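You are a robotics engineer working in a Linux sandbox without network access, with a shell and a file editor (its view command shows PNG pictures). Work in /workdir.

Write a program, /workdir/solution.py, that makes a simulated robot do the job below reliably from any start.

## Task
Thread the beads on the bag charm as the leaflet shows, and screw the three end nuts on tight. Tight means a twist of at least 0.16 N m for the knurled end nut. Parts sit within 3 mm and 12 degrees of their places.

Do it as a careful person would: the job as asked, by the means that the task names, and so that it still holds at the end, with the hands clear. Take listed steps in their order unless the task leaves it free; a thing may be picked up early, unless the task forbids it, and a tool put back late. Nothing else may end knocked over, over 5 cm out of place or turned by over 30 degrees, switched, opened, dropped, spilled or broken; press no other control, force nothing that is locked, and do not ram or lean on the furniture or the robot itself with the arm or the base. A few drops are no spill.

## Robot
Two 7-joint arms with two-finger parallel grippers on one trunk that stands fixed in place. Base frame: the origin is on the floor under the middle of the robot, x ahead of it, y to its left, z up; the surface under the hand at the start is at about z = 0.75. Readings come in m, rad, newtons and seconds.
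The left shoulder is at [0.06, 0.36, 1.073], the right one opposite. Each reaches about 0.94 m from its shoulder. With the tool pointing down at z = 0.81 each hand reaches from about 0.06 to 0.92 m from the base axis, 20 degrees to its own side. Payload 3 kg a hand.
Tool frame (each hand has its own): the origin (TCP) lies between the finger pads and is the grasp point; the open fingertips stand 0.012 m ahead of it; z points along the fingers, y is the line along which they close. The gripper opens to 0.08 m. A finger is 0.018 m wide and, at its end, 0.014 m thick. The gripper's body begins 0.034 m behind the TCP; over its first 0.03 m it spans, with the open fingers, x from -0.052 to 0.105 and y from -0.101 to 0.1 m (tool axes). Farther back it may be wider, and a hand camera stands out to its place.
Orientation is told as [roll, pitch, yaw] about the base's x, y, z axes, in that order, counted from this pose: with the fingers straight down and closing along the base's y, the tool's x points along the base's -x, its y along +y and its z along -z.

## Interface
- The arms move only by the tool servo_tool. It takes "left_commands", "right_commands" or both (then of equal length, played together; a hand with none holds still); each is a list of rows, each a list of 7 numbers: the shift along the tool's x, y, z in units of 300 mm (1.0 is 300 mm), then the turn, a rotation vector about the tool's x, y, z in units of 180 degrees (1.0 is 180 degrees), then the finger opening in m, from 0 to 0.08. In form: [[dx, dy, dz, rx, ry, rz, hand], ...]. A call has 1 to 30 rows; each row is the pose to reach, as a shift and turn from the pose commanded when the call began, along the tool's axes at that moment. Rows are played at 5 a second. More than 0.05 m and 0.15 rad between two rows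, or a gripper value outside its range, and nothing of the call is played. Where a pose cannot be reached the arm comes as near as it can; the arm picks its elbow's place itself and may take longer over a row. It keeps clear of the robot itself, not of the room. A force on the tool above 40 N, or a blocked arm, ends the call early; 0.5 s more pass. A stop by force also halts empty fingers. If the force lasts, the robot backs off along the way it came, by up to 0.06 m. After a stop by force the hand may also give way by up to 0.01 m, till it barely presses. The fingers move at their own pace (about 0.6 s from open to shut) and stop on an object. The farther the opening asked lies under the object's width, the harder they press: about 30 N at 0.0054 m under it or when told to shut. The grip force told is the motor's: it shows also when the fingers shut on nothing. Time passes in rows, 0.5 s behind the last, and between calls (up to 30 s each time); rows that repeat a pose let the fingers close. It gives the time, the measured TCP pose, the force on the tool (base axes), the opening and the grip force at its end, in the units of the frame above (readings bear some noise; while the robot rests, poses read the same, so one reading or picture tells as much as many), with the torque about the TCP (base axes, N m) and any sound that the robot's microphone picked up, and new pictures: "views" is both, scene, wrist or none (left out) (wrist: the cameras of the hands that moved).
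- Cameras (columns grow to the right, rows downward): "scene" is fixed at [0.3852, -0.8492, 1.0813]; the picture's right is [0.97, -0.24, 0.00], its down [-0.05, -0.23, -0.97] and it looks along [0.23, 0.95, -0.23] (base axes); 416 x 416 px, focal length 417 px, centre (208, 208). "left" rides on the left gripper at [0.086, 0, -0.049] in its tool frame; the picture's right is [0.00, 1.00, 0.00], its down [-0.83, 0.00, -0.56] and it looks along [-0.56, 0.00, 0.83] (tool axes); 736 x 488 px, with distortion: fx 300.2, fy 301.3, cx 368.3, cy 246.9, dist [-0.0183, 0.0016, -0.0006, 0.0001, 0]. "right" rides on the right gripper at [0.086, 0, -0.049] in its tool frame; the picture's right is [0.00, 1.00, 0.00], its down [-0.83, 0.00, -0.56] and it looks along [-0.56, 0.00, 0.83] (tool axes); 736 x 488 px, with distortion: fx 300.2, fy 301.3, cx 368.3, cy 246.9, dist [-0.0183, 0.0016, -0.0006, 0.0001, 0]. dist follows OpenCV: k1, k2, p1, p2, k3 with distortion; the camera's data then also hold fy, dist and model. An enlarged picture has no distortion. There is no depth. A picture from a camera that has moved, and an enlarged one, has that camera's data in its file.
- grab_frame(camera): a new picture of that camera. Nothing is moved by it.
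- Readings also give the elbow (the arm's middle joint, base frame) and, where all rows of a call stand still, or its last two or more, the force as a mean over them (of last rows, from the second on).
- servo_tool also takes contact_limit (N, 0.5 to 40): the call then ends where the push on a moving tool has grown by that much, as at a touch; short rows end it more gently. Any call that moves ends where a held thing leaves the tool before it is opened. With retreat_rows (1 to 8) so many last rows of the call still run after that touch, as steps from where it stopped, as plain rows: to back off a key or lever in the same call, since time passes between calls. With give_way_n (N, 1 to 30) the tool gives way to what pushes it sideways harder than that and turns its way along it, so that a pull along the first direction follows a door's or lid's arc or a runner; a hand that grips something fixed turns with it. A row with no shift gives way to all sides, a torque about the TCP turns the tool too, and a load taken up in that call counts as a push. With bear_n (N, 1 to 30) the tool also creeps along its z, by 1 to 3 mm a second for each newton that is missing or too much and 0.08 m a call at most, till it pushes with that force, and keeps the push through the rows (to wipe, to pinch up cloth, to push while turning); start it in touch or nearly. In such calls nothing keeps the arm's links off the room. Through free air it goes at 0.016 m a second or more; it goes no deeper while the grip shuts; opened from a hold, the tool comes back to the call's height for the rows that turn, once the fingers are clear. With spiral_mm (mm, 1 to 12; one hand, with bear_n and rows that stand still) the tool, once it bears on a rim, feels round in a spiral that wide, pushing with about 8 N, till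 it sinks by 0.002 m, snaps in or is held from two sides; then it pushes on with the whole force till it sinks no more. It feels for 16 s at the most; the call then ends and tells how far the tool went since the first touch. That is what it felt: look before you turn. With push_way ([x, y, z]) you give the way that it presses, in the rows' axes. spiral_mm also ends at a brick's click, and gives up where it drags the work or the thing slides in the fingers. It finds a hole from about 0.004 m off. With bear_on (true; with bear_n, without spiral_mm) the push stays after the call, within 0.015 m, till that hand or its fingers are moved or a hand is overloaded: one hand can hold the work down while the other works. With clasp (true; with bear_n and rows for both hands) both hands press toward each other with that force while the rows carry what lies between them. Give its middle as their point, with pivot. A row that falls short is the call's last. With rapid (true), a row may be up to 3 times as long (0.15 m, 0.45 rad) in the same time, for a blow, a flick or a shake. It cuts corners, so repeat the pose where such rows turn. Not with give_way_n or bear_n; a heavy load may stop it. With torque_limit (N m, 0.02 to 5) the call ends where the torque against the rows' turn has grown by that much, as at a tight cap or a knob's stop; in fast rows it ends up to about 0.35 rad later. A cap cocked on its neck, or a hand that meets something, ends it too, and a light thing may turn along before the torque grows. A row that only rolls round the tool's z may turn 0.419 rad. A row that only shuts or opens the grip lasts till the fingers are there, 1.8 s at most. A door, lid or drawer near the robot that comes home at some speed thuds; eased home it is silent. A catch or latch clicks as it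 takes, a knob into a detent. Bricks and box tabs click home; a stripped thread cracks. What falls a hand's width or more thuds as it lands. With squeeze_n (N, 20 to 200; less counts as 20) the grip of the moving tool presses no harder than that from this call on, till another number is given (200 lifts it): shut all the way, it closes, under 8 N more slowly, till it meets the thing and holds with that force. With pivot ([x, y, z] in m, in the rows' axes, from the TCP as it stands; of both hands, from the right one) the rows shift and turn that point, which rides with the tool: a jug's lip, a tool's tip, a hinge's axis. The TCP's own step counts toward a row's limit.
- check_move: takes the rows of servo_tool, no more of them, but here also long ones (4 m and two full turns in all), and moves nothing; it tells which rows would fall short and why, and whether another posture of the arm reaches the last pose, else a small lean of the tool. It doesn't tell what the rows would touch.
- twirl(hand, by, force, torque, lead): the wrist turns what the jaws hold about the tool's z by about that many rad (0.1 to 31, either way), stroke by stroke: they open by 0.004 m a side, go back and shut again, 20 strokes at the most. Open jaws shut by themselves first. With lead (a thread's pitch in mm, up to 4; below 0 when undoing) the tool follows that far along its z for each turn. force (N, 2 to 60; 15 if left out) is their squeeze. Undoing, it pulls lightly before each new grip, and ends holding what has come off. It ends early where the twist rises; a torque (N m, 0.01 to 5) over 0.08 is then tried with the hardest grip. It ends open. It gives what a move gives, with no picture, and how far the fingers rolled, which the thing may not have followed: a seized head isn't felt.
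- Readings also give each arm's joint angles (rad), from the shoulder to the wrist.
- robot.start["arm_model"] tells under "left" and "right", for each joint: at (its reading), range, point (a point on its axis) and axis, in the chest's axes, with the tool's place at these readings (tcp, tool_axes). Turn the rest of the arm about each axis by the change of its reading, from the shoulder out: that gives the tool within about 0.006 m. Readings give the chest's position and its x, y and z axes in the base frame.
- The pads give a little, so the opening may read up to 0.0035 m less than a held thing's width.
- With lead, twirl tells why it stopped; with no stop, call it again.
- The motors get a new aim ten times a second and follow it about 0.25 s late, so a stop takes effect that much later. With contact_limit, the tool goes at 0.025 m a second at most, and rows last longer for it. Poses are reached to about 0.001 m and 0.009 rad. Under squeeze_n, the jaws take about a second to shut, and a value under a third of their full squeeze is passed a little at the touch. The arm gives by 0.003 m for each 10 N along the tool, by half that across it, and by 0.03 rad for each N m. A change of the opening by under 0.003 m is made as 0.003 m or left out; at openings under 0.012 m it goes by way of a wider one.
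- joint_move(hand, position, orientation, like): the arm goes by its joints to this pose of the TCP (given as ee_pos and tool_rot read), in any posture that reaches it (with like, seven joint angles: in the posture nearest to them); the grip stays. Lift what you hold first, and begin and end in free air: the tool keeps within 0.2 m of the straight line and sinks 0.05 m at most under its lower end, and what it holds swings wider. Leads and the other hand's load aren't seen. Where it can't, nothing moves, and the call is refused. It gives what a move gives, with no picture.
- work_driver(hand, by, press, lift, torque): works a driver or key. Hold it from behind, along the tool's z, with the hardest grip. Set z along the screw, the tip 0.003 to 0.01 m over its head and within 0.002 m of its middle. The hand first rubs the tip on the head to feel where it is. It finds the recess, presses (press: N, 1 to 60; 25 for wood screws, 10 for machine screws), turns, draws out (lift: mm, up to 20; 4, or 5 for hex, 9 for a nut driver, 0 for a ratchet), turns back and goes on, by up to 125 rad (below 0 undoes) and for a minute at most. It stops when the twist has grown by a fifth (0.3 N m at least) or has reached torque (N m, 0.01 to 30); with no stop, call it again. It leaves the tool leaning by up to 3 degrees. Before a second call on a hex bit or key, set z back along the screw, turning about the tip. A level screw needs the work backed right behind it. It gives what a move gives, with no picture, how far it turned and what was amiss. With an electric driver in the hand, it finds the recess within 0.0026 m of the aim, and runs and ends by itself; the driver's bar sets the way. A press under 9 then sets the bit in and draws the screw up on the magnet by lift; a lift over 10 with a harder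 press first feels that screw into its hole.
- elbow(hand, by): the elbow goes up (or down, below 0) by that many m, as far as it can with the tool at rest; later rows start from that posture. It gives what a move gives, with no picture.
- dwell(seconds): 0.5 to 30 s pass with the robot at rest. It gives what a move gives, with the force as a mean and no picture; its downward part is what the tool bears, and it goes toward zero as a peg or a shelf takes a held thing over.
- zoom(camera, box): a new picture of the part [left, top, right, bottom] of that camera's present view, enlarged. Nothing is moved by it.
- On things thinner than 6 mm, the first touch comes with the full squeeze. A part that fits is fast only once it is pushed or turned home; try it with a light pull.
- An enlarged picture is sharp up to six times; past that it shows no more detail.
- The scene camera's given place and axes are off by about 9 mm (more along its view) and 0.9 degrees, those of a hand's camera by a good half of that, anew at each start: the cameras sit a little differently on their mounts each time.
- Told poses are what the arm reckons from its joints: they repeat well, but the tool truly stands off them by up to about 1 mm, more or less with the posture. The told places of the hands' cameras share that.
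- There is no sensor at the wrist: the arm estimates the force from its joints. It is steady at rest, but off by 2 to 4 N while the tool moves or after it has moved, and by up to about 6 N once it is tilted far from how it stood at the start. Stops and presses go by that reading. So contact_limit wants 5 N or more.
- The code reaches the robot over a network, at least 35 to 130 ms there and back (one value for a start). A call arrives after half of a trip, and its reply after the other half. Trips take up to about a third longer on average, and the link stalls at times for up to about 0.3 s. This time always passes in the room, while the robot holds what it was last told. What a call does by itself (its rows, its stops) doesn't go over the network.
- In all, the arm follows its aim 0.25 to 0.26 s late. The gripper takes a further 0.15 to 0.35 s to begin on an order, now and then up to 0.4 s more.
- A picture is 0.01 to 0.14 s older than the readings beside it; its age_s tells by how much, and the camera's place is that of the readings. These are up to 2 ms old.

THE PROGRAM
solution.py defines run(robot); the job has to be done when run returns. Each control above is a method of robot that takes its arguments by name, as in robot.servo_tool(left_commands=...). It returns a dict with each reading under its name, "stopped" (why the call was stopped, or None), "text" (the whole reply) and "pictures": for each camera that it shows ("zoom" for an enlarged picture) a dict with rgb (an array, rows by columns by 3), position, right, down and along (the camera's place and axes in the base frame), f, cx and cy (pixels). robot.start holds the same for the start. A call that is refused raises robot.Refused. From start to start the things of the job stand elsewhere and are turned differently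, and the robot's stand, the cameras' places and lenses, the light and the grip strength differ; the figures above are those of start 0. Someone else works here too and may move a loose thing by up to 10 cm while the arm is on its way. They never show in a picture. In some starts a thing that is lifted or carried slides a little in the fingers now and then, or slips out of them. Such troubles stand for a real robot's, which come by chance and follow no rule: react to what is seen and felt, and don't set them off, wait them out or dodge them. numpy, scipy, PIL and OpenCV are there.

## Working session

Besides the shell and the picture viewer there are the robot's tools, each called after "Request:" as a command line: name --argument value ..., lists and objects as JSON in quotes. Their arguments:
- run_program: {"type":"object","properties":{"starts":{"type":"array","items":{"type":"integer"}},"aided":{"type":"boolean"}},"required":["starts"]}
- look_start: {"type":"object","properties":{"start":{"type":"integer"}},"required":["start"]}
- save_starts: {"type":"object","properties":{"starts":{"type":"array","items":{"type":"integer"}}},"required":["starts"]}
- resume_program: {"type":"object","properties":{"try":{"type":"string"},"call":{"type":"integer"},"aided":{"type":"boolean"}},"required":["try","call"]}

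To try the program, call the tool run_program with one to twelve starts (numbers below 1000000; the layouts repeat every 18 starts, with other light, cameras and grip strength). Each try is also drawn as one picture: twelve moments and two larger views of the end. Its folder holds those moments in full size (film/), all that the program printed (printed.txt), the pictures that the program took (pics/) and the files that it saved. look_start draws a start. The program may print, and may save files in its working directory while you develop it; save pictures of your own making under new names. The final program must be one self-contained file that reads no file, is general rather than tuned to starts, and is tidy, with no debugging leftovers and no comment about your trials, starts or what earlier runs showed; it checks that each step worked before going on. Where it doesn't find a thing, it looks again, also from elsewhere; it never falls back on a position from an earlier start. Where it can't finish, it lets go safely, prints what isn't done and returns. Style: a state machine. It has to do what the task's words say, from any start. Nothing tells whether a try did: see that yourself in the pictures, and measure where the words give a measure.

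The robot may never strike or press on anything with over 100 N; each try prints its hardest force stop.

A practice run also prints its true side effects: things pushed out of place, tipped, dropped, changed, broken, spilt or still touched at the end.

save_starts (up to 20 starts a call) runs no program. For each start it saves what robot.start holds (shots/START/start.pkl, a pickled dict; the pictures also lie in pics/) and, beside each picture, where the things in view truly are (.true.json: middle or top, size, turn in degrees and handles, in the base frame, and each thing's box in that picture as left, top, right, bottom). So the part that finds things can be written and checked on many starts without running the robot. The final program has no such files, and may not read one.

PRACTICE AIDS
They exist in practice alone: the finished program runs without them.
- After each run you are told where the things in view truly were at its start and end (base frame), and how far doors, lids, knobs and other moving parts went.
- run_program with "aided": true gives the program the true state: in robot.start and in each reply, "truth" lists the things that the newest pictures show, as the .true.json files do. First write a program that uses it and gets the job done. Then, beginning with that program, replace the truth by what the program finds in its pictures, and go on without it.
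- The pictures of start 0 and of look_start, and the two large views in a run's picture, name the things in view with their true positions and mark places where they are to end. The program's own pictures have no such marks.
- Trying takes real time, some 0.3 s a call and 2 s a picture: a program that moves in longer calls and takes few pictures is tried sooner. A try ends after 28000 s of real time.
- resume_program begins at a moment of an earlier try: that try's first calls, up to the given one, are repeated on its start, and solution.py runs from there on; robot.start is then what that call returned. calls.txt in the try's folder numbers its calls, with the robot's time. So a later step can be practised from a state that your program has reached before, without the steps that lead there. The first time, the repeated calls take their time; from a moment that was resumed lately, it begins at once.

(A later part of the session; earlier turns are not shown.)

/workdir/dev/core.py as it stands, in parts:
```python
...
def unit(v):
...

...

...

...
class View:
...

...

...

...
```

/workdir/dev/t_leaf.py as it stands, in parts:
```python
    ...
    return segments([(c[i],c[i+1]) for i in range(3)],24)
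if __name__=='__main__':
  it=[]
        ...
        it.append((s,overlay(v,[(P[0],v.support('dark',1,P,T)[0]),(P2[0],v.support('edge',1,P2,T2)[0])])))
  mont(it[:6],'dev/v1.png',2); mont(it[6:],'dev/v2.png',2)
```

```bash
cd /workdir; cat > dev/t_surv.py <<'E'
from t_leaf import *
def colour_of(view,centre):
    sight=unit(centre-view.eye); ring=circle(sight,16)
    px=view.sample(view.rgb,view.project(centre+np.concatenate([ring*r for r in(3*MM,4.2*MM,5.4*MM)])))**2
    r,g,b=np.median(px/px.sum(1,keepdims=True),axis=0)
    return r,g,b
def classify(r,g,b):
    if r>0.5 and g<0.27: return 'red'
    if r<0.24: return 'teal'
    if b<0.24: return 'gold'
    return 'pale'
def rounds(view,cells):
    sight=unit(cells-view.eye); first=unit(np.cross(sight,[1,0,0.])); second=np.cross(sight,first)
    a=np.arange(20)[:,None]*np.pi/10
    out=np.cos(a)*first[:,None]+np.sin(a)*second[:,None]; tan=np.cross(sight[:,None],out)
    blur=round(0.7*MM*view.scale(cells.mean(0)),1)
    return np.max([view.support('edge',blur,cells[:,None]+r*out,tan).mean(1) for r in(7.2*MM,8.6*MM)],0)
def fitkind(vs,kind,c0):
    sh=SHAPES[kind]; res=[]
    for a in [UP]+[np.array([np.cos(a),np.sin(a),0]) for a in np.arange(8)*np.pi/(4 if kind=='nut' else 8)]:
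        c=c0+grid(span(3*MM,0.75*MM),span(3*MM,0.75*MM),[(sh.half if a[2] else sh.radius)-0.007])
        s=part_support(vs,sh,c,a,0.0); res.append((s.max(),c[s.argmax()],a))
    return max(res,key=lambda r:r[0]),res[0][0]
if __name__=='__main__':
  it=[]
  for s in (0,6,7,10,14,17):
    L,C=load(s); vs=[C[L[i]['cam']].view(L[i]) for i in (4,5,7,9)]
    TR={tuple(t['centre']):t for i in range(2,10) for t in (L[i]['truth'] or [])}.values()
    bc=np.array([t['centre'] for t in TR if 'board' in t['name']][0])
    x,sc=fit_flat(vs,board_model(),'dark',grid(bc[0]+0.005+span(0.02,0.002),bc[1]+span(0.02,0.002),span(0.03,0.01)),(2,1))
    print('==',s,np.round((x-[bc[0],bc[1],0])*1000,1),round(sc,2))
    for v in vs:
        t0=time.time()
        g=grid(span(0.2,2*MM),span(0.38,2*MM),[0]); inside=(abs(g[:,0])<0.13)&(abs(g[:,1])<0.28)
        cells=g+[x[0],x[1],0.757]+inside[:,None]*[0,0,0.012]
        ok=v.sees(cells,12)&~((abs(g[:,0]-0.01)<0.032)&(abs(g[:,1])<0.065))
        cells=cells[ok]; sc=rounds(v,cells); out=[]; sets=[]
        while sc.max()>0.22:
            i=sc.argmax(); c=cells[i]; col=colour_of(v,c); k=classify(*col)
            f={kk:fitkind([v],kk,c) for kk in ([k] if k!='pale' else['white','nut'])}
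            k=max(f,key=lambda k:f[k][0][0]); (s2,c2,a),up=f[k]
            tr=[t for t in TR if kind_of(t) and np.linalg.norm(t['centre']-c)<0.015]
            tag=(kind_of(tr[0])+str(tr[0]['tilt'] or '')) if tr else 'NONE'
            out.append('%s>%s %.2f %s%s e%.0f'%(tag,k,sc[i],'/'.join('%.2f'%f[q][0][0] for q in f),'' if a[2] else 'L',np.linalg.norm(c2-tr[0]['centre'])*1000 if tr else 0))
            P,T,W=SHAPES[k].edges(a,unit(c2-v.eye)); sets.append(((P+c2)[::3],np.full(len(P),1. if tr else 0)))
            sc[np.linalg.norm(cells-c,axis=1)<0.014]=0
        miss=[kind_of(t) for t in TR if kind_of(t) and v.sees(np.array(t['centre']),14) and not any(np.linalg.norm(q[0].mean(0)-t['centre'])<0.012 for q in sets)]
        print('  ',' | '.join(out),'MISS',miss,round(time.time()-t0,1)); it.append((s,overlay(v,sets)))
  mont(it[:12],'dev/v1.png',3,(490,325)); mont(it[12:],'dev/v2.png',3,(490,325))
E
python3 dev/t_surv.py
```

```text
== 0 [-2.3  0.5 -2.7] 0.33
   nut>nut 0.93 0.99/1.06 e1 | white>white 0.92 1.36/1.13 e2 | gold>gold 0.90 1.19 e4 | gold>gold 0.89 1.30 e2 | NONE>white 0.87 0.91/0.91L e0 | teal>teal 0.85 1.23 e3 | white90>nut 0.85 0.97/1.09 e2 | teal>teal 0.52 0.68 e5 | NONE>white 0.49 0.61/0.60L e0 | NONE>nut 0.49 0.57/0.73L e0 | NONE>white 0.48 0.57/0.52L e0 | NONE>white 0.48 0.67/0.67L e0 | NONE>nut 0.47 0.55/0.58L e0 | NONE>nut 0.46 0.56/0.64L e0 | NONE>white 0.44 0.72/0.49 e0 | NONE>nut 0.42 0.50/0.55L e0 | NONE>nut 0.41 0.44/0.47L e0 | NONE>white 0.41 0.59/0.54 e0 | NONE>nut 0.41 0.59/0.60L e0 | NONE>white 0.40 0.53/0.51L e0 | NONE>white 0.38 0.60/0.47 e0 | NONE>nut 0.36 0.42/0.44L e0 | NONE>nut 0.35 0.46/0.50L e0 | NONE>nut 0.34 0.39/0.47L e0 | NONE>white 0.33 0.55/0.48L e0 | NONE>white 0.33 0.45/0.36L e0 | NONE>nut 0.33 0.27/0.33L e0 | NONE>nut 0.33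 0.34/0.39L e0 | NONE>nut 0.33 0.36/0.36 e0 | NONE>nut 0.32 0.28/0.34L e0 | NONE>white 0.32 0.46/0.45L e0 | NONE>nut 0.31 0.29/0.37L e0 | NONE>nut 0.31 0.30/0.32L e0 | NONE>nut 0.30 0.38/0.48L e0 | NONE>white 0.30 0.37/0.37L e0 | NONE>nut 0.30 0.34/0.38L e0 | NONE>nut 0.30 0.34/0.35L e0 | NONE>nut 0.30 0.38/0.44L e0 | NONE>nut 0.30 0.29/0.37L e0 | NONE>nut 0.29 0.30/0.37L e0 | NONE>nut 0.29 0.34/0.41L e0 | NONE>nut 0.28 0.35/0.36L e0 | NONE>nut 0.28 0.34/0.36L e0 | NONE>nut 0.28 0.24/0.32L e0 | NONE>nut 0.28 0.28/0.35L e0 | NONE>nut 0.28 0.38/0.40L e0 | NONE>nut 0.28 0.27/0.34L e0 | NONE>nut 0.27 0.39/0.43L e0 | NONE>nut 0.27 0.33/0.34 e0 | NONE>nut 0.27 0.20/0.29L e0 | NONE>nut 0.27 0.35/0.36L e0 | NONE>nut 0.27 0.25/0.32L e0 | NONE>nut 0.27 0.30/0.33L e0 | NONE>nut 0.27 0.49/0.52L e0 | NONE>nut 0.26 0.37/0.41L e0 | NONE>white 0.26 0.29/0.28L e0 | NONE>white 0.26 0.34/0.29L e0 | NONE>nut 0.26 0.26/0.29L e0 | NONE>white 0.26 0.38/0.35L e0 | NONE>nut 0.25 0.19/0.29L e0 | NONE>nut 0.25 0.28/0.30L e0 | NONE>nut 0.25 0.25/0.32L e0 | NONE>nut 0.25 0.26/0.31L e0 | NONE>nut 0.25 0.26/0.28L e0 | NONE>nut 0.25 0.33/0.39L e0 | NONE>nut 0.25 0.33/0.36L e0 | NONE>nut 0.25 0.22/0.29L e0 | NONE>nut 0.25 0.25/0.28L e0 | NONE>nut 0.24 0.19/0.29L e0 | NONE>nut 0.24 0.24/0.29L e0 | NONE>nut 0.24 0.32/0.47L e0 | NONE>nut 0.24 0.31/0.31L e0 | NONE>nut 0.24 0.29/0.32L e0 | NONE>white 0.24 0.28/0.27L e0 | NONE>nut 0.24 0.25/0.31L e0 | NONE>nut 0.23 0.31/0.32L e0 | NONE>nut 0.23 0.24/0.26L e0 | NONE>nut 0.23 0.23/0.25L e0 | NONE>nut 0.23 0.23/0.25L e0 | NONE>nut 0.23 0.19/0.24L e0 | NONE>nut 0.23 0.33/0.38L e0 | NONE>nut 0.23 0.23/0.30L e0 | NONE>white 0.22 0.32/0.32L e0 MISS [] 1.3
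   white>white 0.97 1.43/1.20 e4 | teal>teal 0.91 1.34 e3 | red>red 0.90 1.39 e5 | nut>nut 0.87 1.04/1.16 e3 | teal>teal 0.85 1.27 e6 | NONE>white 0.83 0.94/0.92L e0 | gold>gold 0.71 1.12 e5 | nut>nut 0.66 0.71/0.75 e13 | NONE>nut 0.50 0.57/0.66L e0 | NONE>white 0.48 0.60/0.58L e0 | NONE>nut 0.45 0.58/0.64L e0 | NONE>white 0.44 0.60/0.54L e0 | NONE>white 0.43 0.73/0.60 e0 | NONE>nut 0.42 0.52/0.58 e0 | NONE>nut 0.41 0.48/0.53L e0 | NONE>nut 0.40 0.47/0.53L e0 | NONE>nut 0.38 0.41/0.42L e0 | NONE>white 0.37 0.70/0.42 e0 | gold>gold 0.36 0.62L e8 | NONE>white 0.35 0.42/0.41L e0 | NONE>white 0.35 0.62/0.48 e0 | NONE>nut 0.34 0.35/0.35L e0 | NONE>nut 0.32 0.34/0.39L e0 | NONE>nut 0.32 0.41/0.45L e0 | NONE>nut 0.32 0.42/0.49L e0 | NONE>nut 0.31 0.22/0.30L e0 | NONE>nut 0.30 0.27/0.33L e0 | NONE>white 0.30 0.38/0.36L e0 | nut>nut 0.30 0.59/0.62 e3 | NONE>nut 0.30 0.32/0.41L e0 | NONE>white 0.30 0.37/0.33L e0 | NONE>nut 0.29 0.32/0.42L e0 | NONE>nut 0.28 0.19/0.29L e0 | NONE>white 0.28 0.31/0.30L e0 | NONE>nut 0.28 0.38/0.40L e0 | NONE>nut 0.28 0.39/0.40L e0 | NONE>nut 0.27 0.27/0.30L e0 | NONE>nut 0.27 0.36/0.42 e0 | NONE>nut 0.27 0.23/0.29L e0 | NONE>nut 0.26 0.24/0.27L e0 | NONE>white 0.26 0.32/0.30L e0 | NONE>nut 0.26 0.19/0.26L e0 | NONE>nut 0.26 0.24/0.29L e0 | NONE>nut 0.26 0.27/0.32L e0 | NONE>nut 0.26 0.28/0.34L e0 | NONE>nut 0.26 0.18/0.25L e0 | NONE>nut 0.26 0.23/0.28L e0 | NONE>nut 0.26 0.23/0.31L e0 | NONE>nut 0.26 0.28/0.39L e0 | NONE>nut 0.25 0.19/0.26L e0 | NONE>nut 0.25 0.27/0.34L e0 | NONE>nut 0.25 0.34/0.41L e0 | NONE>white 0.25 0.32/0.28L e0 | NONE>nut 0.25 0.17/0.23L e0 | NONE>nut 0.25 0.17/0.26L e0 | NONE>nut 0.25 0.34/0.37L e0 | NONE>nut 0.24 0.26/0.27L e0 | NONE>nut 0.24 0.18/0.26L e0 | NONE>nut 0.24 0.17/0.23L e0 | NONE>nut 0.24 0.21/0.26L e0 | NONE>nut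 0.24 0.18/0.24L e0 | NONE>nut 0.24 0.19/0.24L e0 | NONE>white 0.24 0.40/0.39L e0 | NONE>nut 0.23 0.27/0.32L e0 | NONE>nut 0.23 0.18/0.24L e0 | NONE>nut 0.23 0.25/0.34L e0 | NONE>nut 0.23 0.16/0.22L e0 | NONE>nut 0.23 0.28/0.30L e0 | NONE>white 0.23 0.36/0.31L e0 | NONE>nut 0.23 0.28/0.33L e0 | NONE>nut 0.23 0.17/0.24L e0 | NONE>nut 0.22 0.18/0.24L e0 | NONE>white 0.22 0.29/0.29L e0 | NONE>nut 0.22 0.29/0.30L e0 | NONE>white 0.22 0.31/0.27L e0 MISS [] 1.2
   NONE>white 0.92 0.92/0.91 e0 | gold>gold 0.91 1.36 e1 | gold>gold 0.89 1.18 e3 | nut>nut 0.88 0.86/1.11 e0 | teal>teal 0.85 1.28 e2 | white90>nut 0.82 0.90/0.90 e3 | NONE>nut 0.50 0.60/0.61L e0 | NONE>nut 0.43 0.50/0.63L e0 | NONE>nut 0.42 0.47/0.49L e0 | NONE>white 0.40 0.74/0.57 e0 | NONE>nut 0.38 0.37/0.46L e0 | NONE>nut 0.38 0.45/0.49L e0 | NONE>white 0.37 0.60/0.54 e0 | NONE>nut 0.35 0.32/0.38L e0 | NONE>white 0.34 0.42/0.42L e0 | NONE>nut 0.34 0.34/0.38L e0 | NONE>nut 0.34 0.45/0.49L e0 | NONE>nut 0.32 0.33/0.38L e0 | NONE>white 0.32 0.46/0.40L e0 | NONE>nut 0.32 0.32/0.40L e0 | NONE>nut 0.31 0.34/0.35L e0 | NONE>nut 0.31 0.20/0.32L e0 | NONE>white 0.30 0.41/0.35L e0 | NONE>nut 0.30 0.28/0.43L e0 | NONE>nut 0.30 0.25/0.35L e0 | NONE>white 0.30 0.41/0.36L e0 | NONE>nut 0.30 0.35/0.42L e0 | NONE>nut 0.29 0.34/0.35L e0 | NONE>nut 0.28 0.35/0.42L e0 | NONE>nut 0.28 0.33/0.43L e0 | NONE>nut 0.28 0.39/0.40L e0 | NONE>nut 0.27 0.23/0.33L e0 | NONE>nut 0.27 0.24/0.35L e0 | NONE>nut 0.25 0.30/0.33L e0 | NONE>nut 0.25 0.27/0.35L e0 | NONE>nut 0.24 0.37/0.40L e0 | NONE>white 0.24 0.36/0.35L e0 | NONE>nut 0.24 0.14/0.25L e0 | NONE>white 0.23 0.27/0.26L e0 | NONE>nut 0.23 0.42/0.46L e0 | NONE>nut 0.23 0.19/0.27L e0 | NONE>white 0.23 0.40/0.39L e0 | NONE>nut 0.22 0.21/0.32L e0 | NONE>nut 0.22 0.20/0.27L e0 | NONE>white 0.22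 0.29/0.29L e0 | NONE>nut 0.22 0.29/0.30L e0 MISS [] 0.7
   teal>white 0.92 1.17/1.05 e3 | red>red 0.90 1.41 e3 | teal>teal 0.87 1.31 e4 | NONE>white 0.86 0.96/0.94 e0 | gold>gold 0.76 1.15 e3 | NONE>white 0.48 0.62/0.62L e0 | NONE>nut 0.43 0.51/0.55L e0 | NONE>nut 0.40 0.46/0.55L e0 | NONE>white 0.40 0.73/0.51 e0 | NONE>white 0.39 0.63/0.52 e0 | NONE>white 0.39 0.54/0.53L e0 | NONE>nut 0.38 0.39/0.58L e0 | NONE>nut 0.35 0.36/0.45L e0 | NONE>nut 0.33 0.45/0.49L e0 | NONE>nut 0.32 0.38/0.40L e0 | NONE>white 0.32 0.47/0.43L e0 | NONE>white 0.31 0.39/0.39L e0 | NONE>nut 0.31 0.29/0.32L e0 | NONE>nut 0.31 0.25/0.32L e0 | NONE>nut 0.31 0.37/0.43L e0 | NONE>nut 0.30 0.25/0.31L e0 | NONE>nut 0.30 0.39/0.42 e0 | NONE>nut 0.30 0.28/0.32L e0 | NONE>nut 0.29 0.38/0.38L e0 | NONE>nut 0.29 0.23/0.29L e0 | NONE>nut 0.29 0.40/0.45L e0 | NONE>nut 0.29 0.33/0.39L e0 | NONE>nut 0.28 0.27/0.33L e0 | NONE>nut 0.28 0.21/0.31L e0 | NONE>nut 0.28 0.27/0.34L e0 | NONE>white 0.27 0.28/0.26L e0 | NONE>white 0.27 0.31/0.30L e0 | NONE>nut 0.27 0.28/0.34L e0 | NONE>nut 0.27 0.24/0.31L e0 | NONE>nut 0.25 0.24/0.25L e0 | NONE>nut 0.25 0.25/0.32L e0 | NONE>nut 0.25 0.35/0.36L e0 | NONE>nut 0.25 0.29/0.31L e0 | NONE>nut 0.25 0.23/0.30L e0 | NONE>nut 0.25 0.27/0.28L e0 | NONE>nut 0.25 0.22/0.31L e0 | NONE>nut 0.24 0.32/0.35L e0 | NONE>nut 0.24 0.21/0.25L e0 | NONE>nut 0.24 0.21/0.27L e0 | NONE>nut 0.23 0.24/0.28L e0 | NONE>nut 0.23 0.23/0.28L e0 | gold>gold 0.23 0.68 e14 | NONE>nut 0.23 0.21/0.32L e0 | NONE>white 0.23 0.29/0.29L e0 | NONE>white 0.23 0.27/0.27L e0 | NONE>nut 0.23 0.19/0.23L e0 | NONE>white 0.23 0.40/0.35L e0 | NONE>white 0.23 0.30/0.26L e0 | NONE>nut 0.23 0.17/0.25L e0 | NONE>nut 0.23 0.22/0.26L e0 | NONE>nut 0.22 0.24/0.31L e0 | NONE>nut 0.22 0.21/0.31L e0 | NONE>nut 0.22 0.30/0.32L e0 |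 NONE>nut 0.22 0.18/0.23 e0 MISS [] 0.9
== 6 [2.6 1.4 7.8] 0.23
   gold>gold 0.93 1.36 e3 | gold>gold 0.88 1.25 e4 | white90>nut 0.86 0.94/1.00 e3 | nut>nut 0.86 0.92/0.93 e3 | nut>white 0.84 1.06/0.97 e5 | NONE>teal 0.83 1.21 e0 | teal>teal 0.81 1.21 e5 | NONE>white 0.49 0.56/0.54L e0 | NONE>nut 0.45 0.51/0.60L e0 | NONE>nut 0.42 0.36/0.43L e0 | NONE>nut 0.41 0.37/0.42L e0 | NONE>nut 0.40 0.38/0.50L e0 | NONE>white 0.39 0.69/0.44 e0 | NONE>white 0.39 0.52/0.50L e0 | NONE>nut 0.39 0.44/0.50L e0 | NONE>nut 0.38 0.49/0.53L e0 | NONE>white 0.37 0.72/0.50 e0 | NONE>nut 0.36 0.41/0.46L e0 | NONE>nut 0.36 0.45/0.50L e0 | NONE>nut 0.35 0.41/0.43L e0 | NONE>nut 0.35 0.38/0.42L e0 | NONE>white 0.32 0.39/0.36L e0 | NONE>nut 0.32 0.45/0.47L e0 | NONE>nut 0.32 0.36/0.37L e0 | NONE>white 0.31 0.39/0.36L e0 | NONE>white 0.31 0.49/0.40 e0 | NONE>nut 0.31 0.34/0.36L e0 | NONE>nut 0.30 0.32/0.34L e0 | NONE>white 0.29 0.35/0.35L e0 | NONE>nut 0.29 0.38/0.43L e0 | NONE>white 0.29 0.35/0.34L e0 | NONE>white 0.28 0.33/0.31L e0 | NONE>nut 0.28 0.40/0.41L e0 | NONE>nut 0.28 0.37/0.40 e0 | NONE>nut 0.28 0.34/0.34L e0 | NONE>nut 0.28 0.28/0.31L e0 | NONE>nut 0.27 0.23/0.27L e0 | NONE>nut 0.27 0.39/0.41L e0 | NONE>nut 0.27 0.27/0.30L e0 | NONE>white 0.27 0.30/0.29L e0 | NONE>nut 0.27 0.28/0.30L e0 | NONE>nut 0.26 0.25/0.28L e0 | NONE>nut 0.26 0.28/0.28L e0 | NONE>nut 0.26 0.26/0.32L e0 | NONE>nut 0.25 0.30/0.33L e0 | NONE>white 0.25 0.30/0.30L e0 | NONE>nut 0.25 0.25/0.29L e0 | NONE>nut 0.25 0.26/0.27L e0 | NONE>nut 0.25 0.30/0.32L e0 | NONE>white 0.25 0.36/0.33L e0 | NONE>nut 0.25 0.29/0.30L e0 | NONE>nut 0.25 0.24/0.28L e0 | NONE>white 0.25 0.29/0.28L e0 | NONE>nut 0.25 0.24/0.27L e0 | NONE>nut 0.25 0.20/0.28L e0 | NONE>nut 0.24 0.29/0.32L e0 | NONE>nut 0.24 0.26/0.32L e0 | NONE>nut 0.24 0.27/0.29L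 e0 | NONE>nut 0.24 0.30/0.33L e0 | NONE>nut 0.24 0.18/0.25L e0 | NONE>nut 0.24 0.24/0.28L e0 | NONE>white 0.24 0.39/0.36L e0 | NONE>nut 0.23 0.25/0.27L e0 | NONE>white 0.23 0.38/0.37L e0 | NONE>nut 0.23 0.23/0.25L e0 | NONE>nut 0.23 0.21/0.28L e0 | NONE>white 0.23 0.32/0.29L e0 | NONE>nut 0.23 0.20/0.24L e0 | NONE>nut 0.23 0.25/0.26L e0 | NONE>nut 0.23 0.24/0.29L e0 | NONE>white 0.23 0.35/0.33L e0 | NONE>nut 0.23 0.24/0.31L e0 | NONE>nut 0.23 0.26/0.27L e0 | NONE>nut 0.22 0.21/0.26L e0 | NONE>white 0.22 0.27/0.27L e0 | NONE>white 0.22 0.38/0.34L e0 | NONE>white 0.22 0.30/0.28L e0 | NONE>nut 0.22 0.28/0.29L e0 MISS [] 1.2
   white>white 0.98 1.44/1.21 e4 | gold>gold 0.95 1.39 e4 | teal>teal 0.95 1.40 e3 | nut>nut 0.92 0.85/0.99 e3 | nut>white 0.92 1.14/1.08 e2 | teal>teal 0.89 1.27 e5 | red>red 0.89 1.32 e5 | NONE>white 0.41 0.54/0.53L e0 | NONE>white 0.40 0.73/0.51 e0 | NONE>nut 0.37 0.47/0.48L e0 | NONE>white 0.36 0.71/0.46 e0 | NONE>nut 0.36 0.46/0.49 e0 | NONE>nut 0.36 0.42/0.47L e0 | NONE>nut 0.34 0.34/0.41L e0 | NONE>nut 0.33 0.33/0.41L e0 | NONE>nut 0.33 0.28/0.33L e0 | NONE>nut 0.32 0.41/0.46L e0 | NONE>nut 0.32 0.25/0.30L e0 | NONE>nut 0.31 0.40/0.45L e0 | NONE>white 0.31 0.36/0.35L e0 | NONE>nut 0.29 0.32/0.35L e0 | NONE>nut 0.26 0.26/0.39L e0 | NONE>nut 0.26 0.24/0.30L e0 | NONE>nut 0.26 0.30/0.33L e0 | NONE>nut 0.25 0.22/0.25L e0 | NONE>nut 0.25 0.19/0.27L e0 | NONE>nut 0.25 0.29/0.29L e0 | NONE>nut 0.24 0.23/0.27L e0 | NONE>nut 0.24 0.18/0.27L e0 | NONE>nut 0.23 0.30/0.31L e0 | NONE>nut 0.23 0.25/0.28L e0 | NONE>white 0.23 0.26/0.25L e0 | NONE>white 0.23 0.34/0.32L e0 | NONE>nut 0.23 0.24/0.26L e0 | NONE>white 0.22 0.41/0.40L e0 MISS [] 0.6
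   gold>gold 0.94 1.35 e3 | NONE>white 0.90 0.92/0.88L e0 | gold>gold 0.86 1.28 e3 | white90>white 0.84 0.97/0.91 e4 | teal>teal 0.79 1.18 e4 | NONE>teal 0.79 1.17 e0 | nut>nut 0.79 0.93/1.02 e2 | nut>nut 0.77 0.71/0.79 e2 | NONE>nut 0.44 0.58/0.61L e0 | NONE>white 0.40 0.76/0.53 e0 | NONE>white 0.39 0.76/0.50 e0 | NONE>nut 0.37 0.43/0.45 e0 | NONE>nut 0.35 0.33/0.40L e0 | NONE>nut 0.34 0.35/0.47L e0 | NONE>nut 0.34 0.33/0.40L e0 | NONE>nut 0.33 0.38/0.39L e0 | NONE>nut 0.33 0.44/0.44L e0 | NONE>nut 0.33 0.54/0.56L e0 | NONE>nut 0.33 0.36/0.40L e0 | NONE>white 0.33 0.40/0.36L e0 | NONE>nut 0.31 0.37/0.40L e0 | NONE>nut 0.31 0.33/0.39L e0 | NONE>nut 0.30 0.40/0.41L e0 | NONE>nut 0.30 0.32/0.35L e0 | NONE>nut 0.29 0.29/0.35L e0 | NONE>nut 0.29 0.25/0.34L e0 | NONE>nut 0.27 0.36/0.37L e0 | NONE>nut 0.27 0.40/0.43L e0 | NONE>white 0.27 0.34/0.32L e0 | NONE>white 0.27 0.34/0.32L e0 | NONE>nut 0.27 0.24/0.28L e0 | NONE>white 0.26 0.35/0.34L e0 | NONE>nut 0.26 0.32/0.34L e0 | NONE>white 0.26 0.33/0.31L e0 | NONE>white 0.25 0.37/0.35L e0 | NONE>nut 0.25 0.27/0.31L e0 | NONE>nut 0.25 0.28/0.31L e0 | NONE>nut 0.25 0.26/0.33L e0 | NONE>nut 0.25 0.27/0.30L e0 | NONE>nut 0.25 0.32/0.36L e0 | NONE>nut 0.25 0.25/0.29L e0 | NONE>nut 0.25 0.22/0.25 e0 | NONE>white 0.24 0.32/0.30L e0 | NONE>nut 0.24 0.30/0.35L e0 | NONE>nut 0.24 0.29/0.30L e0 | NONE>nut 0.24 0.24/0.30L e0 | NONE>nut 0.24 0.35/0.36L e0 | NONE>white 0.24 0.25/0.25L e0 | NONE>white 0.23 0.33/0.31L e0 | NONE>nut 0.23 0.28/0.31L e0 | NONE>nut 0.23 0.25/0.27L e0 | NONE>nut 0.23 0.19/0.28L e0 | NONE>nut 0.23 0.16/0.23L e0 | NONE>nut 0.22 0.24/0.25L e0 | NONE>nut 0.22 0.25/0.29L e0 | NONE>nut 0.22 0.31/0.33L e0 MISS [] 0.9
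   teal>teal 0.95 1.41 e3 | gold>gold 0.94 1.39 e4 | red>red 0.90 1.38 e3 | teal>teal 0.89 1.30 e5 | nut>white 0.47 0.55/0.53L e5 | NONE>white 0.41 0.77/0.51 e0 | NONE>nut 0.36 0.63/0.67L e0 | NONE>nut 0.33 0.34/0.39 e0 | NONE>white 0.33 0.40/0.39L e0 | NONE>white 0.33 0.70/0.48 e0 | NONE>nut 0.32 0.34/0.42L e0 | NONE>nut 0.31 0.37/0.44L e0 | NONE>white 0.30 0.37/0.37L e0 | NONE>nut 0.30 0.34/0.40L e0 | NONE>nut 0.29 0.33/0.34L e0 | NONE>nut 0.29 0.30/0.31L e0 | NONE>nut 0.28 0.38/0.38L e0 | NONE>nut 0.28 0.35/0.37L e0 | NONE>nut 0.28 0.29/0.31L e0 | NONE>nut 0.27 0.30/0.35L e0 | NONE>nut 0.25 0.20/0.27L e0 | NONE>nut 0.25 0.21/0.25L e0 | NONE>nut 0.25 0.24/0.25L e0 | NONE>nut 0.25 0.20/0.27L e0 | NONE>white 0.24 0.30/0.29L e0 | NONE>nut 0.24 0.24/0.28L e0 | NONE>nut 0.24 0.28/0.29L e0 | NONE>nut 0.24 0.24/0.28L e0 | NONE>nut 0.24 0.31/0.33L e0 | NONE>nut 0.24 0.26/0.31L e0 | NONE>white 0.24 0.32/0.30L e0 | NONE>nut 0.24 0.20/0.26L e0 | NONE>nut 0.23 0.24/0.26L e0 | NONE>white 0.23 0.38/0.38L e0 | NONE>nut 0.23 0.28/0.28L e0 MISS [] 0.6
== 7 [-1.7  0.9  2.2] 0.39
   white>white 0.95 1.35/1.08 e3 | nut>nut 0.92 0.81/0.97 e3 | NONE>white 0.89 0.94/0.90L e0 | gold>gold 0.89 1.15 e4 | nut>nut 0.87 0.75/0.92 e3 | gold>gold 0.87 1.22 e3 | nut>nut 0.87 1.00/1.01 e1 | white>nut 0.86 0.77/0.83L e3 | teal>teal 0.64 0.79 e5 | NONE>teal 0.64 0.76 e0 | NONE>white 0.55 0.68/0.67 e0 | NONE>nut 0.51 0.62/0.68 e0 | NONE>nut 0.47 0.50/0.56L e0 | NONE>white 0.46 0.58/0.51L e0 | NONE>nut 0.43 0.39/0.45L e0 | NONE>nut 0.42 0.43/0.49L e0 | NONE>nut 0.42 0.32/0.49L e0 | NONE>nut 0.42 0.52/0.54L e0 | NONE>nut 0.42 0.43/0.53L e0 | NONE>nut 0.41 0.62/0.64L e0 | NONE>nut 0.39 0.43/0.51L e0 | NONE>white 0.39 0.60/0.41 e0 | NONE>nut 0.38 0.50/0.58L e0 | NONE>nut 0.38 0.49/0.60L e0 | NONE>white 0.38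 0.47/0.41 e0 | NONE>nut 0.36 0.46/0.49L e0 | NONE>nut 0.36 0.37/0.40L e0 | NONE>nut 0.36 0.41/0.56L e0 | NONE>nut 0.35 0.39/0.43L e0 | NONE>white 0.33 0.46/0.44 e0 | NONE>white 0.33 0.40/0.39L e0 | NONE>white 0.33 0.43/0.39L e0 | NONE>white 0.32 0.40/0.38L e0 | NONE>white 0.32 0.41/0.40L e0 | NONE>nut 0.32 0.40/0.47L e0 | NONE>white 0.31 0.42/0.41L e0 | NONE>nut 0.31 0.31/0.36L e0 | NONE>nut 0.31 0.34/0.36L e0 | NONE>nut 0.30 0.41/0.42L e0 | NONE>nut 0.30 0.23/0.30L e0 | NONE>white 0.30 0.39/0.37L e0 | NONE>nut 0.30 0.39/0.47L e0 | NONE>nut 0.30 0.41/0.42L e0 | NONE>nut 0.30 0.35/0.40L e0 | NONE>nut 0.30 0.22/0.29L e0 | NONE>nut 0.30 0.36/0.38L e0 | NONE>nut 0.30 0.33/0.34L e0 | NONE>white 0.29 0.38/0.37L e0 | NONE>nut 0.29 0.21/0.28L e0 | NONE>nut 0.29 0.31/0.32L e0 | NONE>white 0.29 0.40/0.38L e0 | NONE>nut 0.29 0.29/0.35L e0 | NONE>nut 0.28 0.32/0.33L e0 | NONE>nut 0.28 0.40/0.41L e0 | NONE>nut 0.28 0.30/0.31L e0 | NONE>nut 0.28 0.18/0.29L e0 | NONE>white 0.28 0.39/0.37L e0 | NONE>nut 0.27 0.31/0.38L e0 | NONE>white 0.27 0.31/0.30L e0 | NONE>nut 0.27 0.24/0.30L e0 | NONE>nut 0.27 0.30/0.31L e0 | NONE>nut 0.26 0.26/0.28L e0 | NONE>white 0.26 0.34/0.29L e0 | NONE>nut 0.26 0.23/0.29L e0 | NONE>nut 0.26 0.26/0.27L e0 | NONE>nut 0.25 0.28/0.31L e0 | NONE>white 0.25 0.33/0.32L e0 | NONE>nut 0.25 0.20/0.29L e0 | NONE>nut 0.25 0.27/0.29L e0 | NONE>nut 0.25 0.23/0.26L e0 | NONE>nut 0.25 0.27/0.29L e0 | NONE>white 0.25 0.26/0.25L e0 | NONE>nut 0.24 0.26/0.31L e0 | NONE>nut 0.24 0.25/0.27L e0 | NONE>nut 0.24 0.23/0.27L e0 | NONE>nut 0.24 0.21/0.24L e0 | NONE>white 0.24 0.32/0.29L e0 | NONE>nut 0.24 0.24/0.25L e0 | NONE>white 0.24 0.29/0.28L e0 | NONE>white 0.24 0.35/0.34L e0 | NONE>white 0.23 0.27/0.26L e0 | NONE>white 0.23 0.27/0.26L e0 | NONE>nut 0.23 0.13/0.24L e0 | NONE>nut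 0.23 0.22/0.26L e0 | NONE>white 0.23 0.33/0.27L e0 | NONE>white 0.23 0.28/0.28L e0 | NONE>nut 0.23 0.22/0.30L e0 | NONE>white 0.22 0.44/0.42L e0 | NONE>nut 0.22 0.25/0.29L e0 | NONE>white 0.22 0.28/0.27L e0 | NONE>nut 0.22 0.26/0.27L e0 | NONE>nut 0.22 0.20/0.23L e0 MISS [] 1.5
< truncated lines 13-22 >
.../0.26L e0 | NONE>nut 0.23 0.24/0.26L e0 | NONE>white 0.23 0.30/0.29L e0 | NONE>nut 0.23 0.35/0.47L e0 | NONE>nut 0.23 0.23/0.24L e0 | NONE>white 0.23 0.34/0.33L e0 | NONE>white 0.23 0.33/0.32L e0 | NONE>white 0.23 0.30/0.28L e0 | NONE>white 0.23 0.32/0.31L e0 | NONE>nut 0.22 0.27/0.28L e0 | NONE>white 0.22 0.23/0.21L e0 | NONE>nut 0.22 0.21/0.27L e0 MISS [] 1.4
   white>white 0.98 1.40/1.13 e1 | nut>nut 0.92 0.81/0.97 e1 | teal>teal 0.91 1.19 e2 | nut>nut 0.89 0.76/0.99 e2 | gold>gold 0.88 1.30 e2 | red>red 0.85 0.93 e4 | teal>teal 0.84 1.14 e3 | gold>gold 0.82 0.82 e3 | gold>gold 0.76 0.86 e2 | NONE>nut 0.61 0.70/0.79L e0 | NONE>white 0.53 0.65/0.59L e0 | NONE>nut 0.52 0.62/0.62L e0 | NONE>nut 0.46 0.57/0.60L e0 | NONE>white 0.44 0.55/0.54L e0 | NONE>nut 0.44 0.49/0.56L e0 | NONE>nut 0.42 0.48/0.49L e0 | NONE>white 0.42 0.62/0.59L e0 | NONE>nut 0.42 0.51/0.57 e0 | NONE>white 0.42 0.58/0.56L e0 | NONE>white 0.41 0.55/0.48L e0 | NONE>nut 0.41 0.47/0.57L e0 | NONE>white 0.39 0.60/0.46 e0 | NONE>white 0.38 0.50/0.48L e0 | gold>nut 0.37 0.60/0.78L e9 | NONE>nut 0.36 0.41/0.44L e0 | NONE>white 0.36 0.52/0.50L e0 | NONE>nut 0.33 0.45/0.45L e0 | NONE>nut 0.33 0.36/0.44L e0 | NONE>white 0.33 0.40/0.39L e0 | NONE>white 0.32 0.47/0.42 e0 | NONE>nut 0.32 0.34/0.40L e0 | NONE>nut 0.32 0.37/0.38L e0 | NONE>white 0.32 0.55/0.50L e0 | NONE>nut 0.32 0.40/0.46L e0 | NONE>white 0.31 0.38/0.36L e0 | NONE>white 0.31 0.38/0.35L e0 | NONE>white 0.31 0.37/0.36L e0 | NONE>nut 0.30 0.26/0.35L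 e0 | NONE>nut 0.30 0.30/0.41L e0 | NONE>nut 0.30 0.17/0.29L e0 | NONE>nut 0.30 0.34/0.38L e0 | NONE>white 0.30 0.56/0.46L e0 | NONE>nut 0.29 0.28/0.30 e0 | NONE>white 0.29 0.44/0.42L e0 | NONE>nut 0.29 0.22/0.34L e0 | NONE>nut 0.29 0.34/0.40L e0 | NONE>nut 0.29 0.34/0.47L e0 | NONE>nut 0.29 0.27/0.32L e0 | NONE>nut 0.29 0.29/0.30L e0 | NONE>nut 0.29 0.32/0.37L e0 | NONE>white 0.28 0.31/0.31L e0 | NONE>nut 0.27 0.33/0.45L e0 | NONE>nut 0.27 0.35/0.45L e0 | red>red 0.27 0.66L e5 | NONE>nut 0.27 0.28/0.35L e0 | NONE>nut 0.27 0.25/0.30L e0 | NONE>nut 0.27 0.24/0.29L e0 | NONE>nut 0.27 0.36/0.40L e0 | NONE>nut 0.27 0.31/0.34L e0 | NONE>white 0.27 0.35/0.30L e0 | NONE>white 0.27 0.29/0.27L e0 | NONE>nut 0.27 0.30/0.31L e0 | NONE>nut 0.27 0.26/0.33L e0 | NONE>white 0.26 0.32/0.30L e0 | NONE>nut 0.25 0.32/0.32L e0 | NONE>nut 0.25 0.31/0.31L e0 | NONE>white 0.24 0.32/0.31L e0 | NONE>white 0.24 0.34/0.33L e0 | NONE>nut 0.24 0.25/0.27L e0 | NONE>nut 0.24 0.27/0.33L e0 | NONE>white 0.24 0.28/0.27L e0 | NONE>white 0.23 0.29/0.26L e0 | NONE>white 0.23 0.29/0.28L e0 | NONE>nut 0.23 0.35/0.39L e0 | NONE>nut 0.23 0.26/0.29L e0 | NONE>white 0.23 0.21/0.20L e0 | NONE>white 0.23 0.30/0.28L e0 | NONE>gold 0.22 0.45L e0 | NONE>nut 0.22 0.24/0.26L e0 | NONE>gold 0.22 0.45L e0 MISS [] 1.3
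   white>white 0.92 1.29/1.00 e1 | NONE>nut 0.90 0.92/0.93 e0 | teal>teal 0.90 1.39 e1 | gold>gold 0.87 1.27 e1 | gold>gold 0.85 1.27 e1 | NONE>white 0.80 0.92/0.88L e0 | nut>nut 0.80 0.84/0.94 e1 | NONE>nut 0.45 0.56/0.59L e0 | NONE>nut 0.43 0.44/0.48L e0 | NONE>white 0.42 0.78/0.57 e0 | NONE>white 0.41 0.51/0.50L e0 | NONE>nut 0.39 0.42/0.47L e0 | NONE>nut 0.37 0.44/0.46L e0 | NONE>white 0.37 0.71/0.51 e0 | NONE>nut 0.34 0.29/0.37L e0 | NONE>white 0.33 0.41/0.39L e0 | NONE>nut 0.33 0.35/0.43L e0 | NONE>white 0.33 0.41/0.38L e0 | NONE>nut 0.33 0.37/0.40L e0 | NONE>nut 0.33 0.27/0.35L e0 | NONE>nut 0.30 0.22/0.29L e0 | NONE>nut 0.30 0.37/0.40L e0 | NONE>nut 0.29 0.37/0.42L e0 | NONE>nut 0.28 0.30/0.32L e0 | NONE>nut 0.28 0.29/0.41L e0 | NONE>nut 0.27 0.33/0.40L e0 | NONE>nut 0.27 0.38/0.43L e0 | NONE>white 0.27 0.29/0.27L e0 | NONE>nut 0.26 0.26/0.33L e0 | NONE>nut 0.25 0.27/0.28L e0 | NONE>white 0.25 0.32/0.31L e0 | NONE>nut 0.25 0.42/0.52L e0 | NONE>white 0.25 0.26/0.25L e0 | NONE>white 0.25 0.53/0.48L e0 | NONE>nut 0.25 0.25/0.28L e0 | NONE>nut 0.24 0.27/0.32L e0 | NONE>nut 0.24 0.33/0.33L e0 | NONE>white 0.24 0.32/0.29L e0 | NONE>white 0.24 0.29/0.28L e0 | NONE>nut 0.24 0.23/0.31L e0 | NONE>nut 0.23 0.25/0.31L e0 | NONE>white 0.23 0.42/0.40L e0 | NONE>nut 0.23 0.26/0.30L e0 | NONE>nut 0.23 0.28/0.28L e0 | NONE>white 0.23 0.37/0.33L e0 | NONE>nut 0.23 0.26/0.28L e0 | NONE>nut 0.23 0.24/0.25L e0 | NONE>nut 0.23 0.22/0.25L e0 | NONE>nut 0.22 0.16/0.29L e0 MISS [] 0.8
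   gold>gold 0.92 1.37 e1 | nut>nut 0.90 1.09/1.10 e2 | red>red 0.89 1.38 e1 | teal>teal 0.86 1.30 e2 | NONE>nut 0.83 0.96/0.97L e0 | nut>nut 0.80 0.78/0.90 e2 | NONE>white 0.61 0.76/0.65L e0 | NONE>nut 0.47 0.53/0.58L e0 | NONE>nut 0.43 0.52/0.55L e0 | NONE>nut 0.39 0.45/0.62L e0 | NONE>white 0.39 0.79/0.54 e0 | NONE>white 0.37 0.67/0.41 e0 | NONE>nut 0.37 0.44/0.47L e0 | NONE>white 0.35 0.47/0.46L e0 | NONE>nut 0.34 0.42/0.50L e0 | NONE>nut 0.33 0.43/0.48L e0 | NONE>nut 0.33 0.44/0.50L e0 | NONE>nut 0.32 0.37/0.47L e0 | NONE>nut 0.32 0.34/0.43L e0 | NONE>nut 0.32 0.32/0.39L e0 | NONE>white 0.31 0.41/0.39L e0 | NONE>nut 0.31 0.40/0.42L e0 | NONE>nut 0.31 0.35/0.36L e0 | NONE>nut 0.30 0.33/0.36L e0 | NONE>nut 0.30 0.22/0.32L e0 | NONE>nut 0.29 0.38/0.43L e0 | NONE>nut 0.29 0.29/0.31L e0 | NONE>nut 0.29 0.30/0.34L e0 | NONE>nut 0.26 0.15/0.25L e0 | NONE>nut 0.26 0.27/0.30L e0 | NONE>white 0.26 0.36/0.35L e0 | NONE>white 0.26 0.40/0.37L e0 | NONE>white 0.25 0.32/0.32L e0 | NONE>white 0.25 0.32/0.32L e0 | NONE>nut 0.25 0.26/0.34L e0 | NONE>nut 0.25 0.29/0.35L e0 | NONE>nut 0.25 0.32/0.36L e0 | NONE>nut 0.24 0.22/0.26L e0 | NONE>white 0.24 0.30/0.30L e0 | NONE>nut 0.24 0.16/0.24L e0 | NONE>nut 0.24 0.18/0.23L e0 | NONE>nut 0.24 0.21/0.27L e0 | NONE>nut 0.23 0.24/0.30L e0 | NONE>nut 0.23 0.25/0.27L e0 | NONE>nut 0.23 0.25/0.28L e0 | NONE>nut 0.23 0.25/0.30L e0 | NONE>white 0.23 0.33/0.32L e0 | NONE>nut 0.23 0.20/0.25L e0 | NONE>nut 0.23 0.18/0.28L e0 | NONE>nut 0.22 0.19/0.22L e0 MISS [] 0.8
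== 17 [-0.6  2.6  0.7] 0.29
   white>white 0.96 1.41/1.11 e1 | white>white 0.95 1.42/1.16 e1 | nut>white 0.92 1.12/1.10 e3 | teal>teal 0.92 1.37 e1 | nut>nut 0.90 1.05/1.10 e1 | gold>gold 0.90 1.30 e2 | NONE>gold 0.65 1.00 e0 | gold>gold 0.65 1.03 e3 | NONE>nut 0.46 0.54/0.63L e0 | NONE>nut 0.46 0.49/0.60L e0 | NONE>nut 0.44 0.50/0.56L e0 | NONE>nut 0.43 0.57/0.60L e0 | NONE>white 0.43 0.62/0.62L e0 | NONE>nut 0.42 0.40/0.47L e0 | NONE>white 0.37 0.75/0.48 e0 | NONE>white 0.37 0.78/0.55 e0 | NONE>nut 0.36 0.46/0.48 e0 | NONE>nut 0.36 0.42/0.46L e0 | NONE>nut 0.34 0.45/0.48L e0 | NONE>nut 0.34 0.43/0.51L e0 | NONE>white 0.34 0.80/0.56 e0 | NONE>nut 0.33 0.39/0.44L e0 | NONE>nut 0.32 0.30/0.36L e0 | NONE>nut 0.31 0.27/0.36L e0 | NONE>nut 0.30 0.38/0.40L e0 | NONE>white 0.30 0.44/0.41L e0 | NONE>nut 0.30 0.35/0.37L e0 | NONE>nut 0.29 0.40/0.46L e0 | NONE>white 0.29 0.36/0.33L e0 | NONE>nut 0.29 0.22/0.27L e0 | NONE>nut 0.28 0.22/0.32L e0 | NONE>nut 0.28 0.36/0.39L e0 | NONE>nut 0.28 0.39/0.47L e0 | NONE>nut 0.28 0.23/0.32L e0 | NONE>nut 0.28 0.29/0.40L e0 | NONE>nut 0.27 0.29/0.36L e0 | NONE>nut 0.27 0.30/0.33L e0 | NONE>nut 0.27 0.32/0.43L e0 | NONE>nut 0.26 0.33/0.33L e0 | NONE>nut 0.26 0.20/0.32L e0 | NONE>nut 0.26 0.29/0.30L e0 | NONE>nut 0.26 0.28/0.36L e0 | NONE>white 0.26 0.40/0.39L e0 | NONE>white 0.26 0.29/0.28L e0 | NONE>nut 0.26 0.22/0.28L e0 | NONE>nut 0.26 0.33/0.37L e0 | NONE>nut 0.26 0.24/0.32L e0 | NONE>nut 0.26 0.24/0.32L e0 | NONE>nut 0.26 0.36/0.40L e0 | NONE>nut 0.25 0.21/0.28L e0 | NONE>nut 0.25 0.34/0.35L e0 | NONE>white 0.25 0.42/0.37L e0 | NONE>nut 0.25 0.26/0.33L e0 | NONE>white 0.25 0.41/0.35L e0 | NONE>nut 0.25 0.35/0.36L e0 | NONE>nut 0.25 0.33/0.35L e0 | NONE>nut 0.25 0.35/0.37L e0 | NONE>white 0.25 0.34/0.32L e0 | NONE>nut 0.24 0.36/0.37L e0 |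 NONE>nut 0.24 0.28/0.29L e0 | NONE>nut 0.24 0.34/0.34L e0 | NONE>nut 0.24 0.31/0.31L e0 | NONE>nut 0.24 0.35/0.39L e0 | NONE>nut 0.24 0.28/0.36L e0 | NONE>nut 0.24 0.35/0.38 e0 | NONE>nut 0.24 0.26/0.30L e0 | NONE>nut 0.24 0.33/0.34 e0 | NONE>nut 0.24 0.25/0.28L e0 | NONE>white 0.24 0.34/0.32L e0 | NONE>nut 0.24 0.33/0.34L e0 | NONE>nut 0.23 0.25/0.31L e0 | NONE>white 0.23 0.35/0.30L e0 | NONE>nut 0.23 0.23/0.27 e0 | NONE>nut 0.23 0.15/0.27L e0 | NONE>nut 0.23 0.31/0.35L e0 | NONE>white 0.23 0.28/0.25 e0 | NONE>nut 0.23 0.14/0.26L e0 | NONE>nut 0.23 0.33/0.36L e0 | NONE>nut 0.23 0.26/0.29L e0 | NONE>nut 0.23 0.17/0.26L e0 | NONE>nut 0.23 0.27/0.30L e0 | NONE>white 0.22 0.34/0.31L e0 | NONE>nut 0.22 0.23/0.25L e0 | NONE>nut 0.22 0.22/0.30L e0 | NONE>nut 0.22 0.19/0.21L e0 | NONE>nut 0.22 0.18/0.21L e0 MISS [] 1.3
   white>white 0.96 1.25/1.15 e1 | gold>gold 0.93 1.34 e2 | teal>teal 0.91 1.36 e2 | red>red 0.86 1.20 e2 | nut>nut 0.83 0.89/0.95 e3 | teal90>teal 0.83 1.05L e2 | nut>nut 0.82 0.72/0.87 e2 | gold>gold 0.62 0.74L e4 | NONE>gold 0.55 0.74L e0 | NONE>teal 0.51 0.87L e0 | NONE>white 0.44 0.56/0.54L e0 | NONE>white 0.42 0.54/0.51L e0 | NONE>white 0.40 0.46/0.45L e0 | NONE>nut 0.37 0.47/0.52L e0 | NONE>white 0.36 0.53/0.38 e0 | NONE>nut 0.36 0.36/0.45L e0 | NONE>nut 0.36 0.46/0.49L e0 | NONE>gold 0.34 0.48L e0 | NONE>white 0.34 0.42/0.37L e0 | NONE>white 0.33 0.54/0.51L e0 | NONE>nut 0.32 0.40/0.45L e0 | NONE>nut 0.32 0.29/0.32L e0 | NONE>nut 0.32 0.26/0.31L e0 | NONE>white 0.31 0.37/0.35L e0 | NONE>nut 0.30 0.49/0.54L e0 | NONE>nut 0.30 0.32/0.32L e0 | NONE>white 0.30 0.36/0.34L e0 | NONE>nut 0.30 0.34/0.36L e0 | NONE>nut 0.30 0.45/0.48L e0 | NONE>nut 0.29 0.41/0.43L e0 | NONE>nut 0.28 0.22/0.32L e0 | NONE>nut 0.28 0.25/0.30L e0 | NONE>nut 0.27 0.23/0.30L e0 | NONE>nut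 0.27 0.21/0.27L e0 | NONE>nut 0.27 0.28/0.29 e0 | NONE>nut 0.26 0.35/0.39L e0 | NONE>nut 0.25 0.21/0.29L e0 | NONE>nut 0.25 0.23/0.37L e0 | NONE>nut 0.25 0.20/0.25L e0 | NONE>nut 0.25 0.24/0.30L e0 | NONE>nut 0.24 0.28/0.28L e0 | NONE>nut 0.24 0.21/0.27L e0 | NONE>white 0.24 0.48/0.38L e0 | NONE>nut 0.23 0.25/0.25L e0 | NONE>nut 0.23 0.23/0.25L e0 | NONE>nut 0.23 0.26/0.37L e0 | NONE>nut 0.23 0.26/0.29L e0 | NONE>white 0.23 0.32/0.31 e0 | NONE>nut 0.23 0.12/0.24L e0 | NONE>nut 0.23 0.22/0.28L e0 | NONE>nut 0.23 0.24/0.33L e0 | NONE>nut 0.22 0.26/0.27L e0 | NONE>nut 0.22 0.34/0.35L e0 MISS [] 0.9
   white>white 0.95 1.42/1.13 e0 | white>white 0.94 1.41/1.16 e1 | teal>teal 0.93 1.40 e1 | gold>gold 0.91 1.33 e1 | nut>nut 0.84 0.75/0.96 e2 | gold>gold 0.62 1.03 e3 | NONE>gold 0.59 1.01 e0 | NONE>white 0.56 0.93/0.88L e0 | NONE>white 0.40 0.70/0.55 e0 | NONE>nut 0.39 0.36/0.38L e0 | NONE>white 0.38 0.68/0.50 e0 | NONE>white 0.36 0.44/0.44L e0 | NONE>nut 0.35 0.29/0.37L e0 | NONE>nut 0.35 0.52/0.56L e0 | NONE>white 0.35 0.47/0.45L e0 | NONE>nut 0.34 0.53/0.54L e0 | NONE>white 0.32 0.38/0.36L e0 | NONE>nut 0.32 0.36/0.39L e0 | NONE>nut 0.32 0.35/0.45L e0 | NONE>white 0.31 0.44/0.42L e0 | NONE>nut 0.30 0.46/0.49L e0 | NONE>nut 0.30 0.28/0.31L e0 | NONE>nut 0.29 0.37/0.39L e0 | NONE>nut 0.29 0.28/0.33L e0 | NONE>white 0.28 0.34/0.34L e0 | NONE>nut 0.28 0.27/0.31L e0 | NONE>nut 0.28 0.29/0.30L e0 | NONE>white 0.27 0.44/0.42L e0 | NONE>white 0.27 0.38/0.38L e0 | NONE>white 0.26 0.36/0.35L e0 | NONE>nut 0.26 0.30/0.34L e0 | NONE>nut 0.26 0.29/0.33L e0 | NONE>nut 0.26 0.23/0.29L e0 | NONE>nut 0.26 0.24/0.33L e0 | NONE>nut 0.26 0.23/0.30L e0 | NONE>white 0.25 0.37/0.37L e0 | NONE>nut 0.25 0.30/0.31L e0 | NONE>nut 0.25 0.24/0.31L e0 | NONE>nut 0.25 0.22/0.33L e0 | NONE>nut 0.25 0.27/0.30L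 e0 | NONE>white 0.25 0.29/0.29L e0 | NONE>nut 0.24 0.27/0.28L e0 | NONE>nut 0.24 0.28/0.28L e0 | NONE>nut 0.24 0.33/0.37L e0 | NONE>white 0.24 0.31/0.28L e0 | NONE>white 0.24 0.33/0.29L e0 | NONE>white 0.24 0.40/0.38L e0 | NONE>nut 0.23 0.25/0.35L e0 | NONE>nut 0.23 0.30/0.38L e0 | NONE>nut 0.23 0.22/0.31L e0 | NONE>nut 0.23 0.30/0.30L e0 | NONE>white 0.23 0.29/0.28L e0 | NONE>nut 0.23 0.24/0.29L e0 | NONE>nut 0.23 0.26/0.30L e0 | NONE>nut 0.23 0.25/0.29L e0 | NONE>nut 0.23 0.26/0.30L e0 | NONE>nut 0.22 0.22/0.23L e0 | NONE>nut 0.22 0.21/0.25L e0 | NONE>nut 0.22 0.30/0.32L e0 | NONE>nut 0.22 0.31/0.34L e0 | NONE>nut 0.22 0.26/0.30L e0 | NONE>nut 0.22 0.31/0.37L e0 MISS [] 0.9
   gold>gold 0.94 1.37 e1 | red>red 0.88 1.38 e1 | teal>teal 0.84 1.21 e2 | nut>nut 0.80 0.86/1.09 e2 | teal90>teal 0.77 1.05L e3 | NONE>teal 0.49 0.78L e0 | NONE>white 0.42 0.78/0.54 e0 | NONE>nut 0.39 0.47/0.47L e0 | NONE>white 0.36 0.88/0.87L e0 | NONE>white 0.35 0.73/0.50 e0 | NONE>nut 0.34 0.39/0.44L e0 | NONE>nut 0.30 0.33/0.40L e0 | NONE>white 0.30 0.40/0.40L e0 | NONE>nut 0.29 0.37/0.42L e0 | NONE>nut 0.29 0.37/0.38L e0 | NONE>nut 0.29 0.27/0.34L e0 | NONE>white 0.28 0.41/0.38L e0 | NONE>white 0.28 0.34/0.34L e0 | NONE>nut 0.28 0.39/0.44L e0 | NONE>white 0.27 0.31/0.31L e0 | NONE>nut 0.27 0.22/0.28L e0 | NONE>nut 0.27 0.34/0.38L e0 | NONE>nut 0.27 0.28/0.34L e0 | NONE>nut 0.27 0.24/0.27L e0 | teal>nut 0.25 0.41/0.46L e11 | NONE>nut 0.25 0.23/0.28L e0 | NONE>nut 0.25 0.20/0.28L e0 | NONE>nut 0.25 0.19/0.29L e0 | NONE>nut 0.25 0.37/0.41L e0 | NONE>white 0.24 0.28/0.27L e0 | NONE>nut 0.23 0.30/0.31L e0 | NONE>nut 0.23 0.19/0.25L e0 | NONE>white 0.23 0.35/0.34L e0 | NONE>white 0.22 0.28/0.26L e0 | NONE>nut 0.22 0.21/0.31L e0 | NONE>nut 0.22 0.17/0.25L e0 | NONE>nut 0.22 0.32/0.33L e0 MISS [] 0.6
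```

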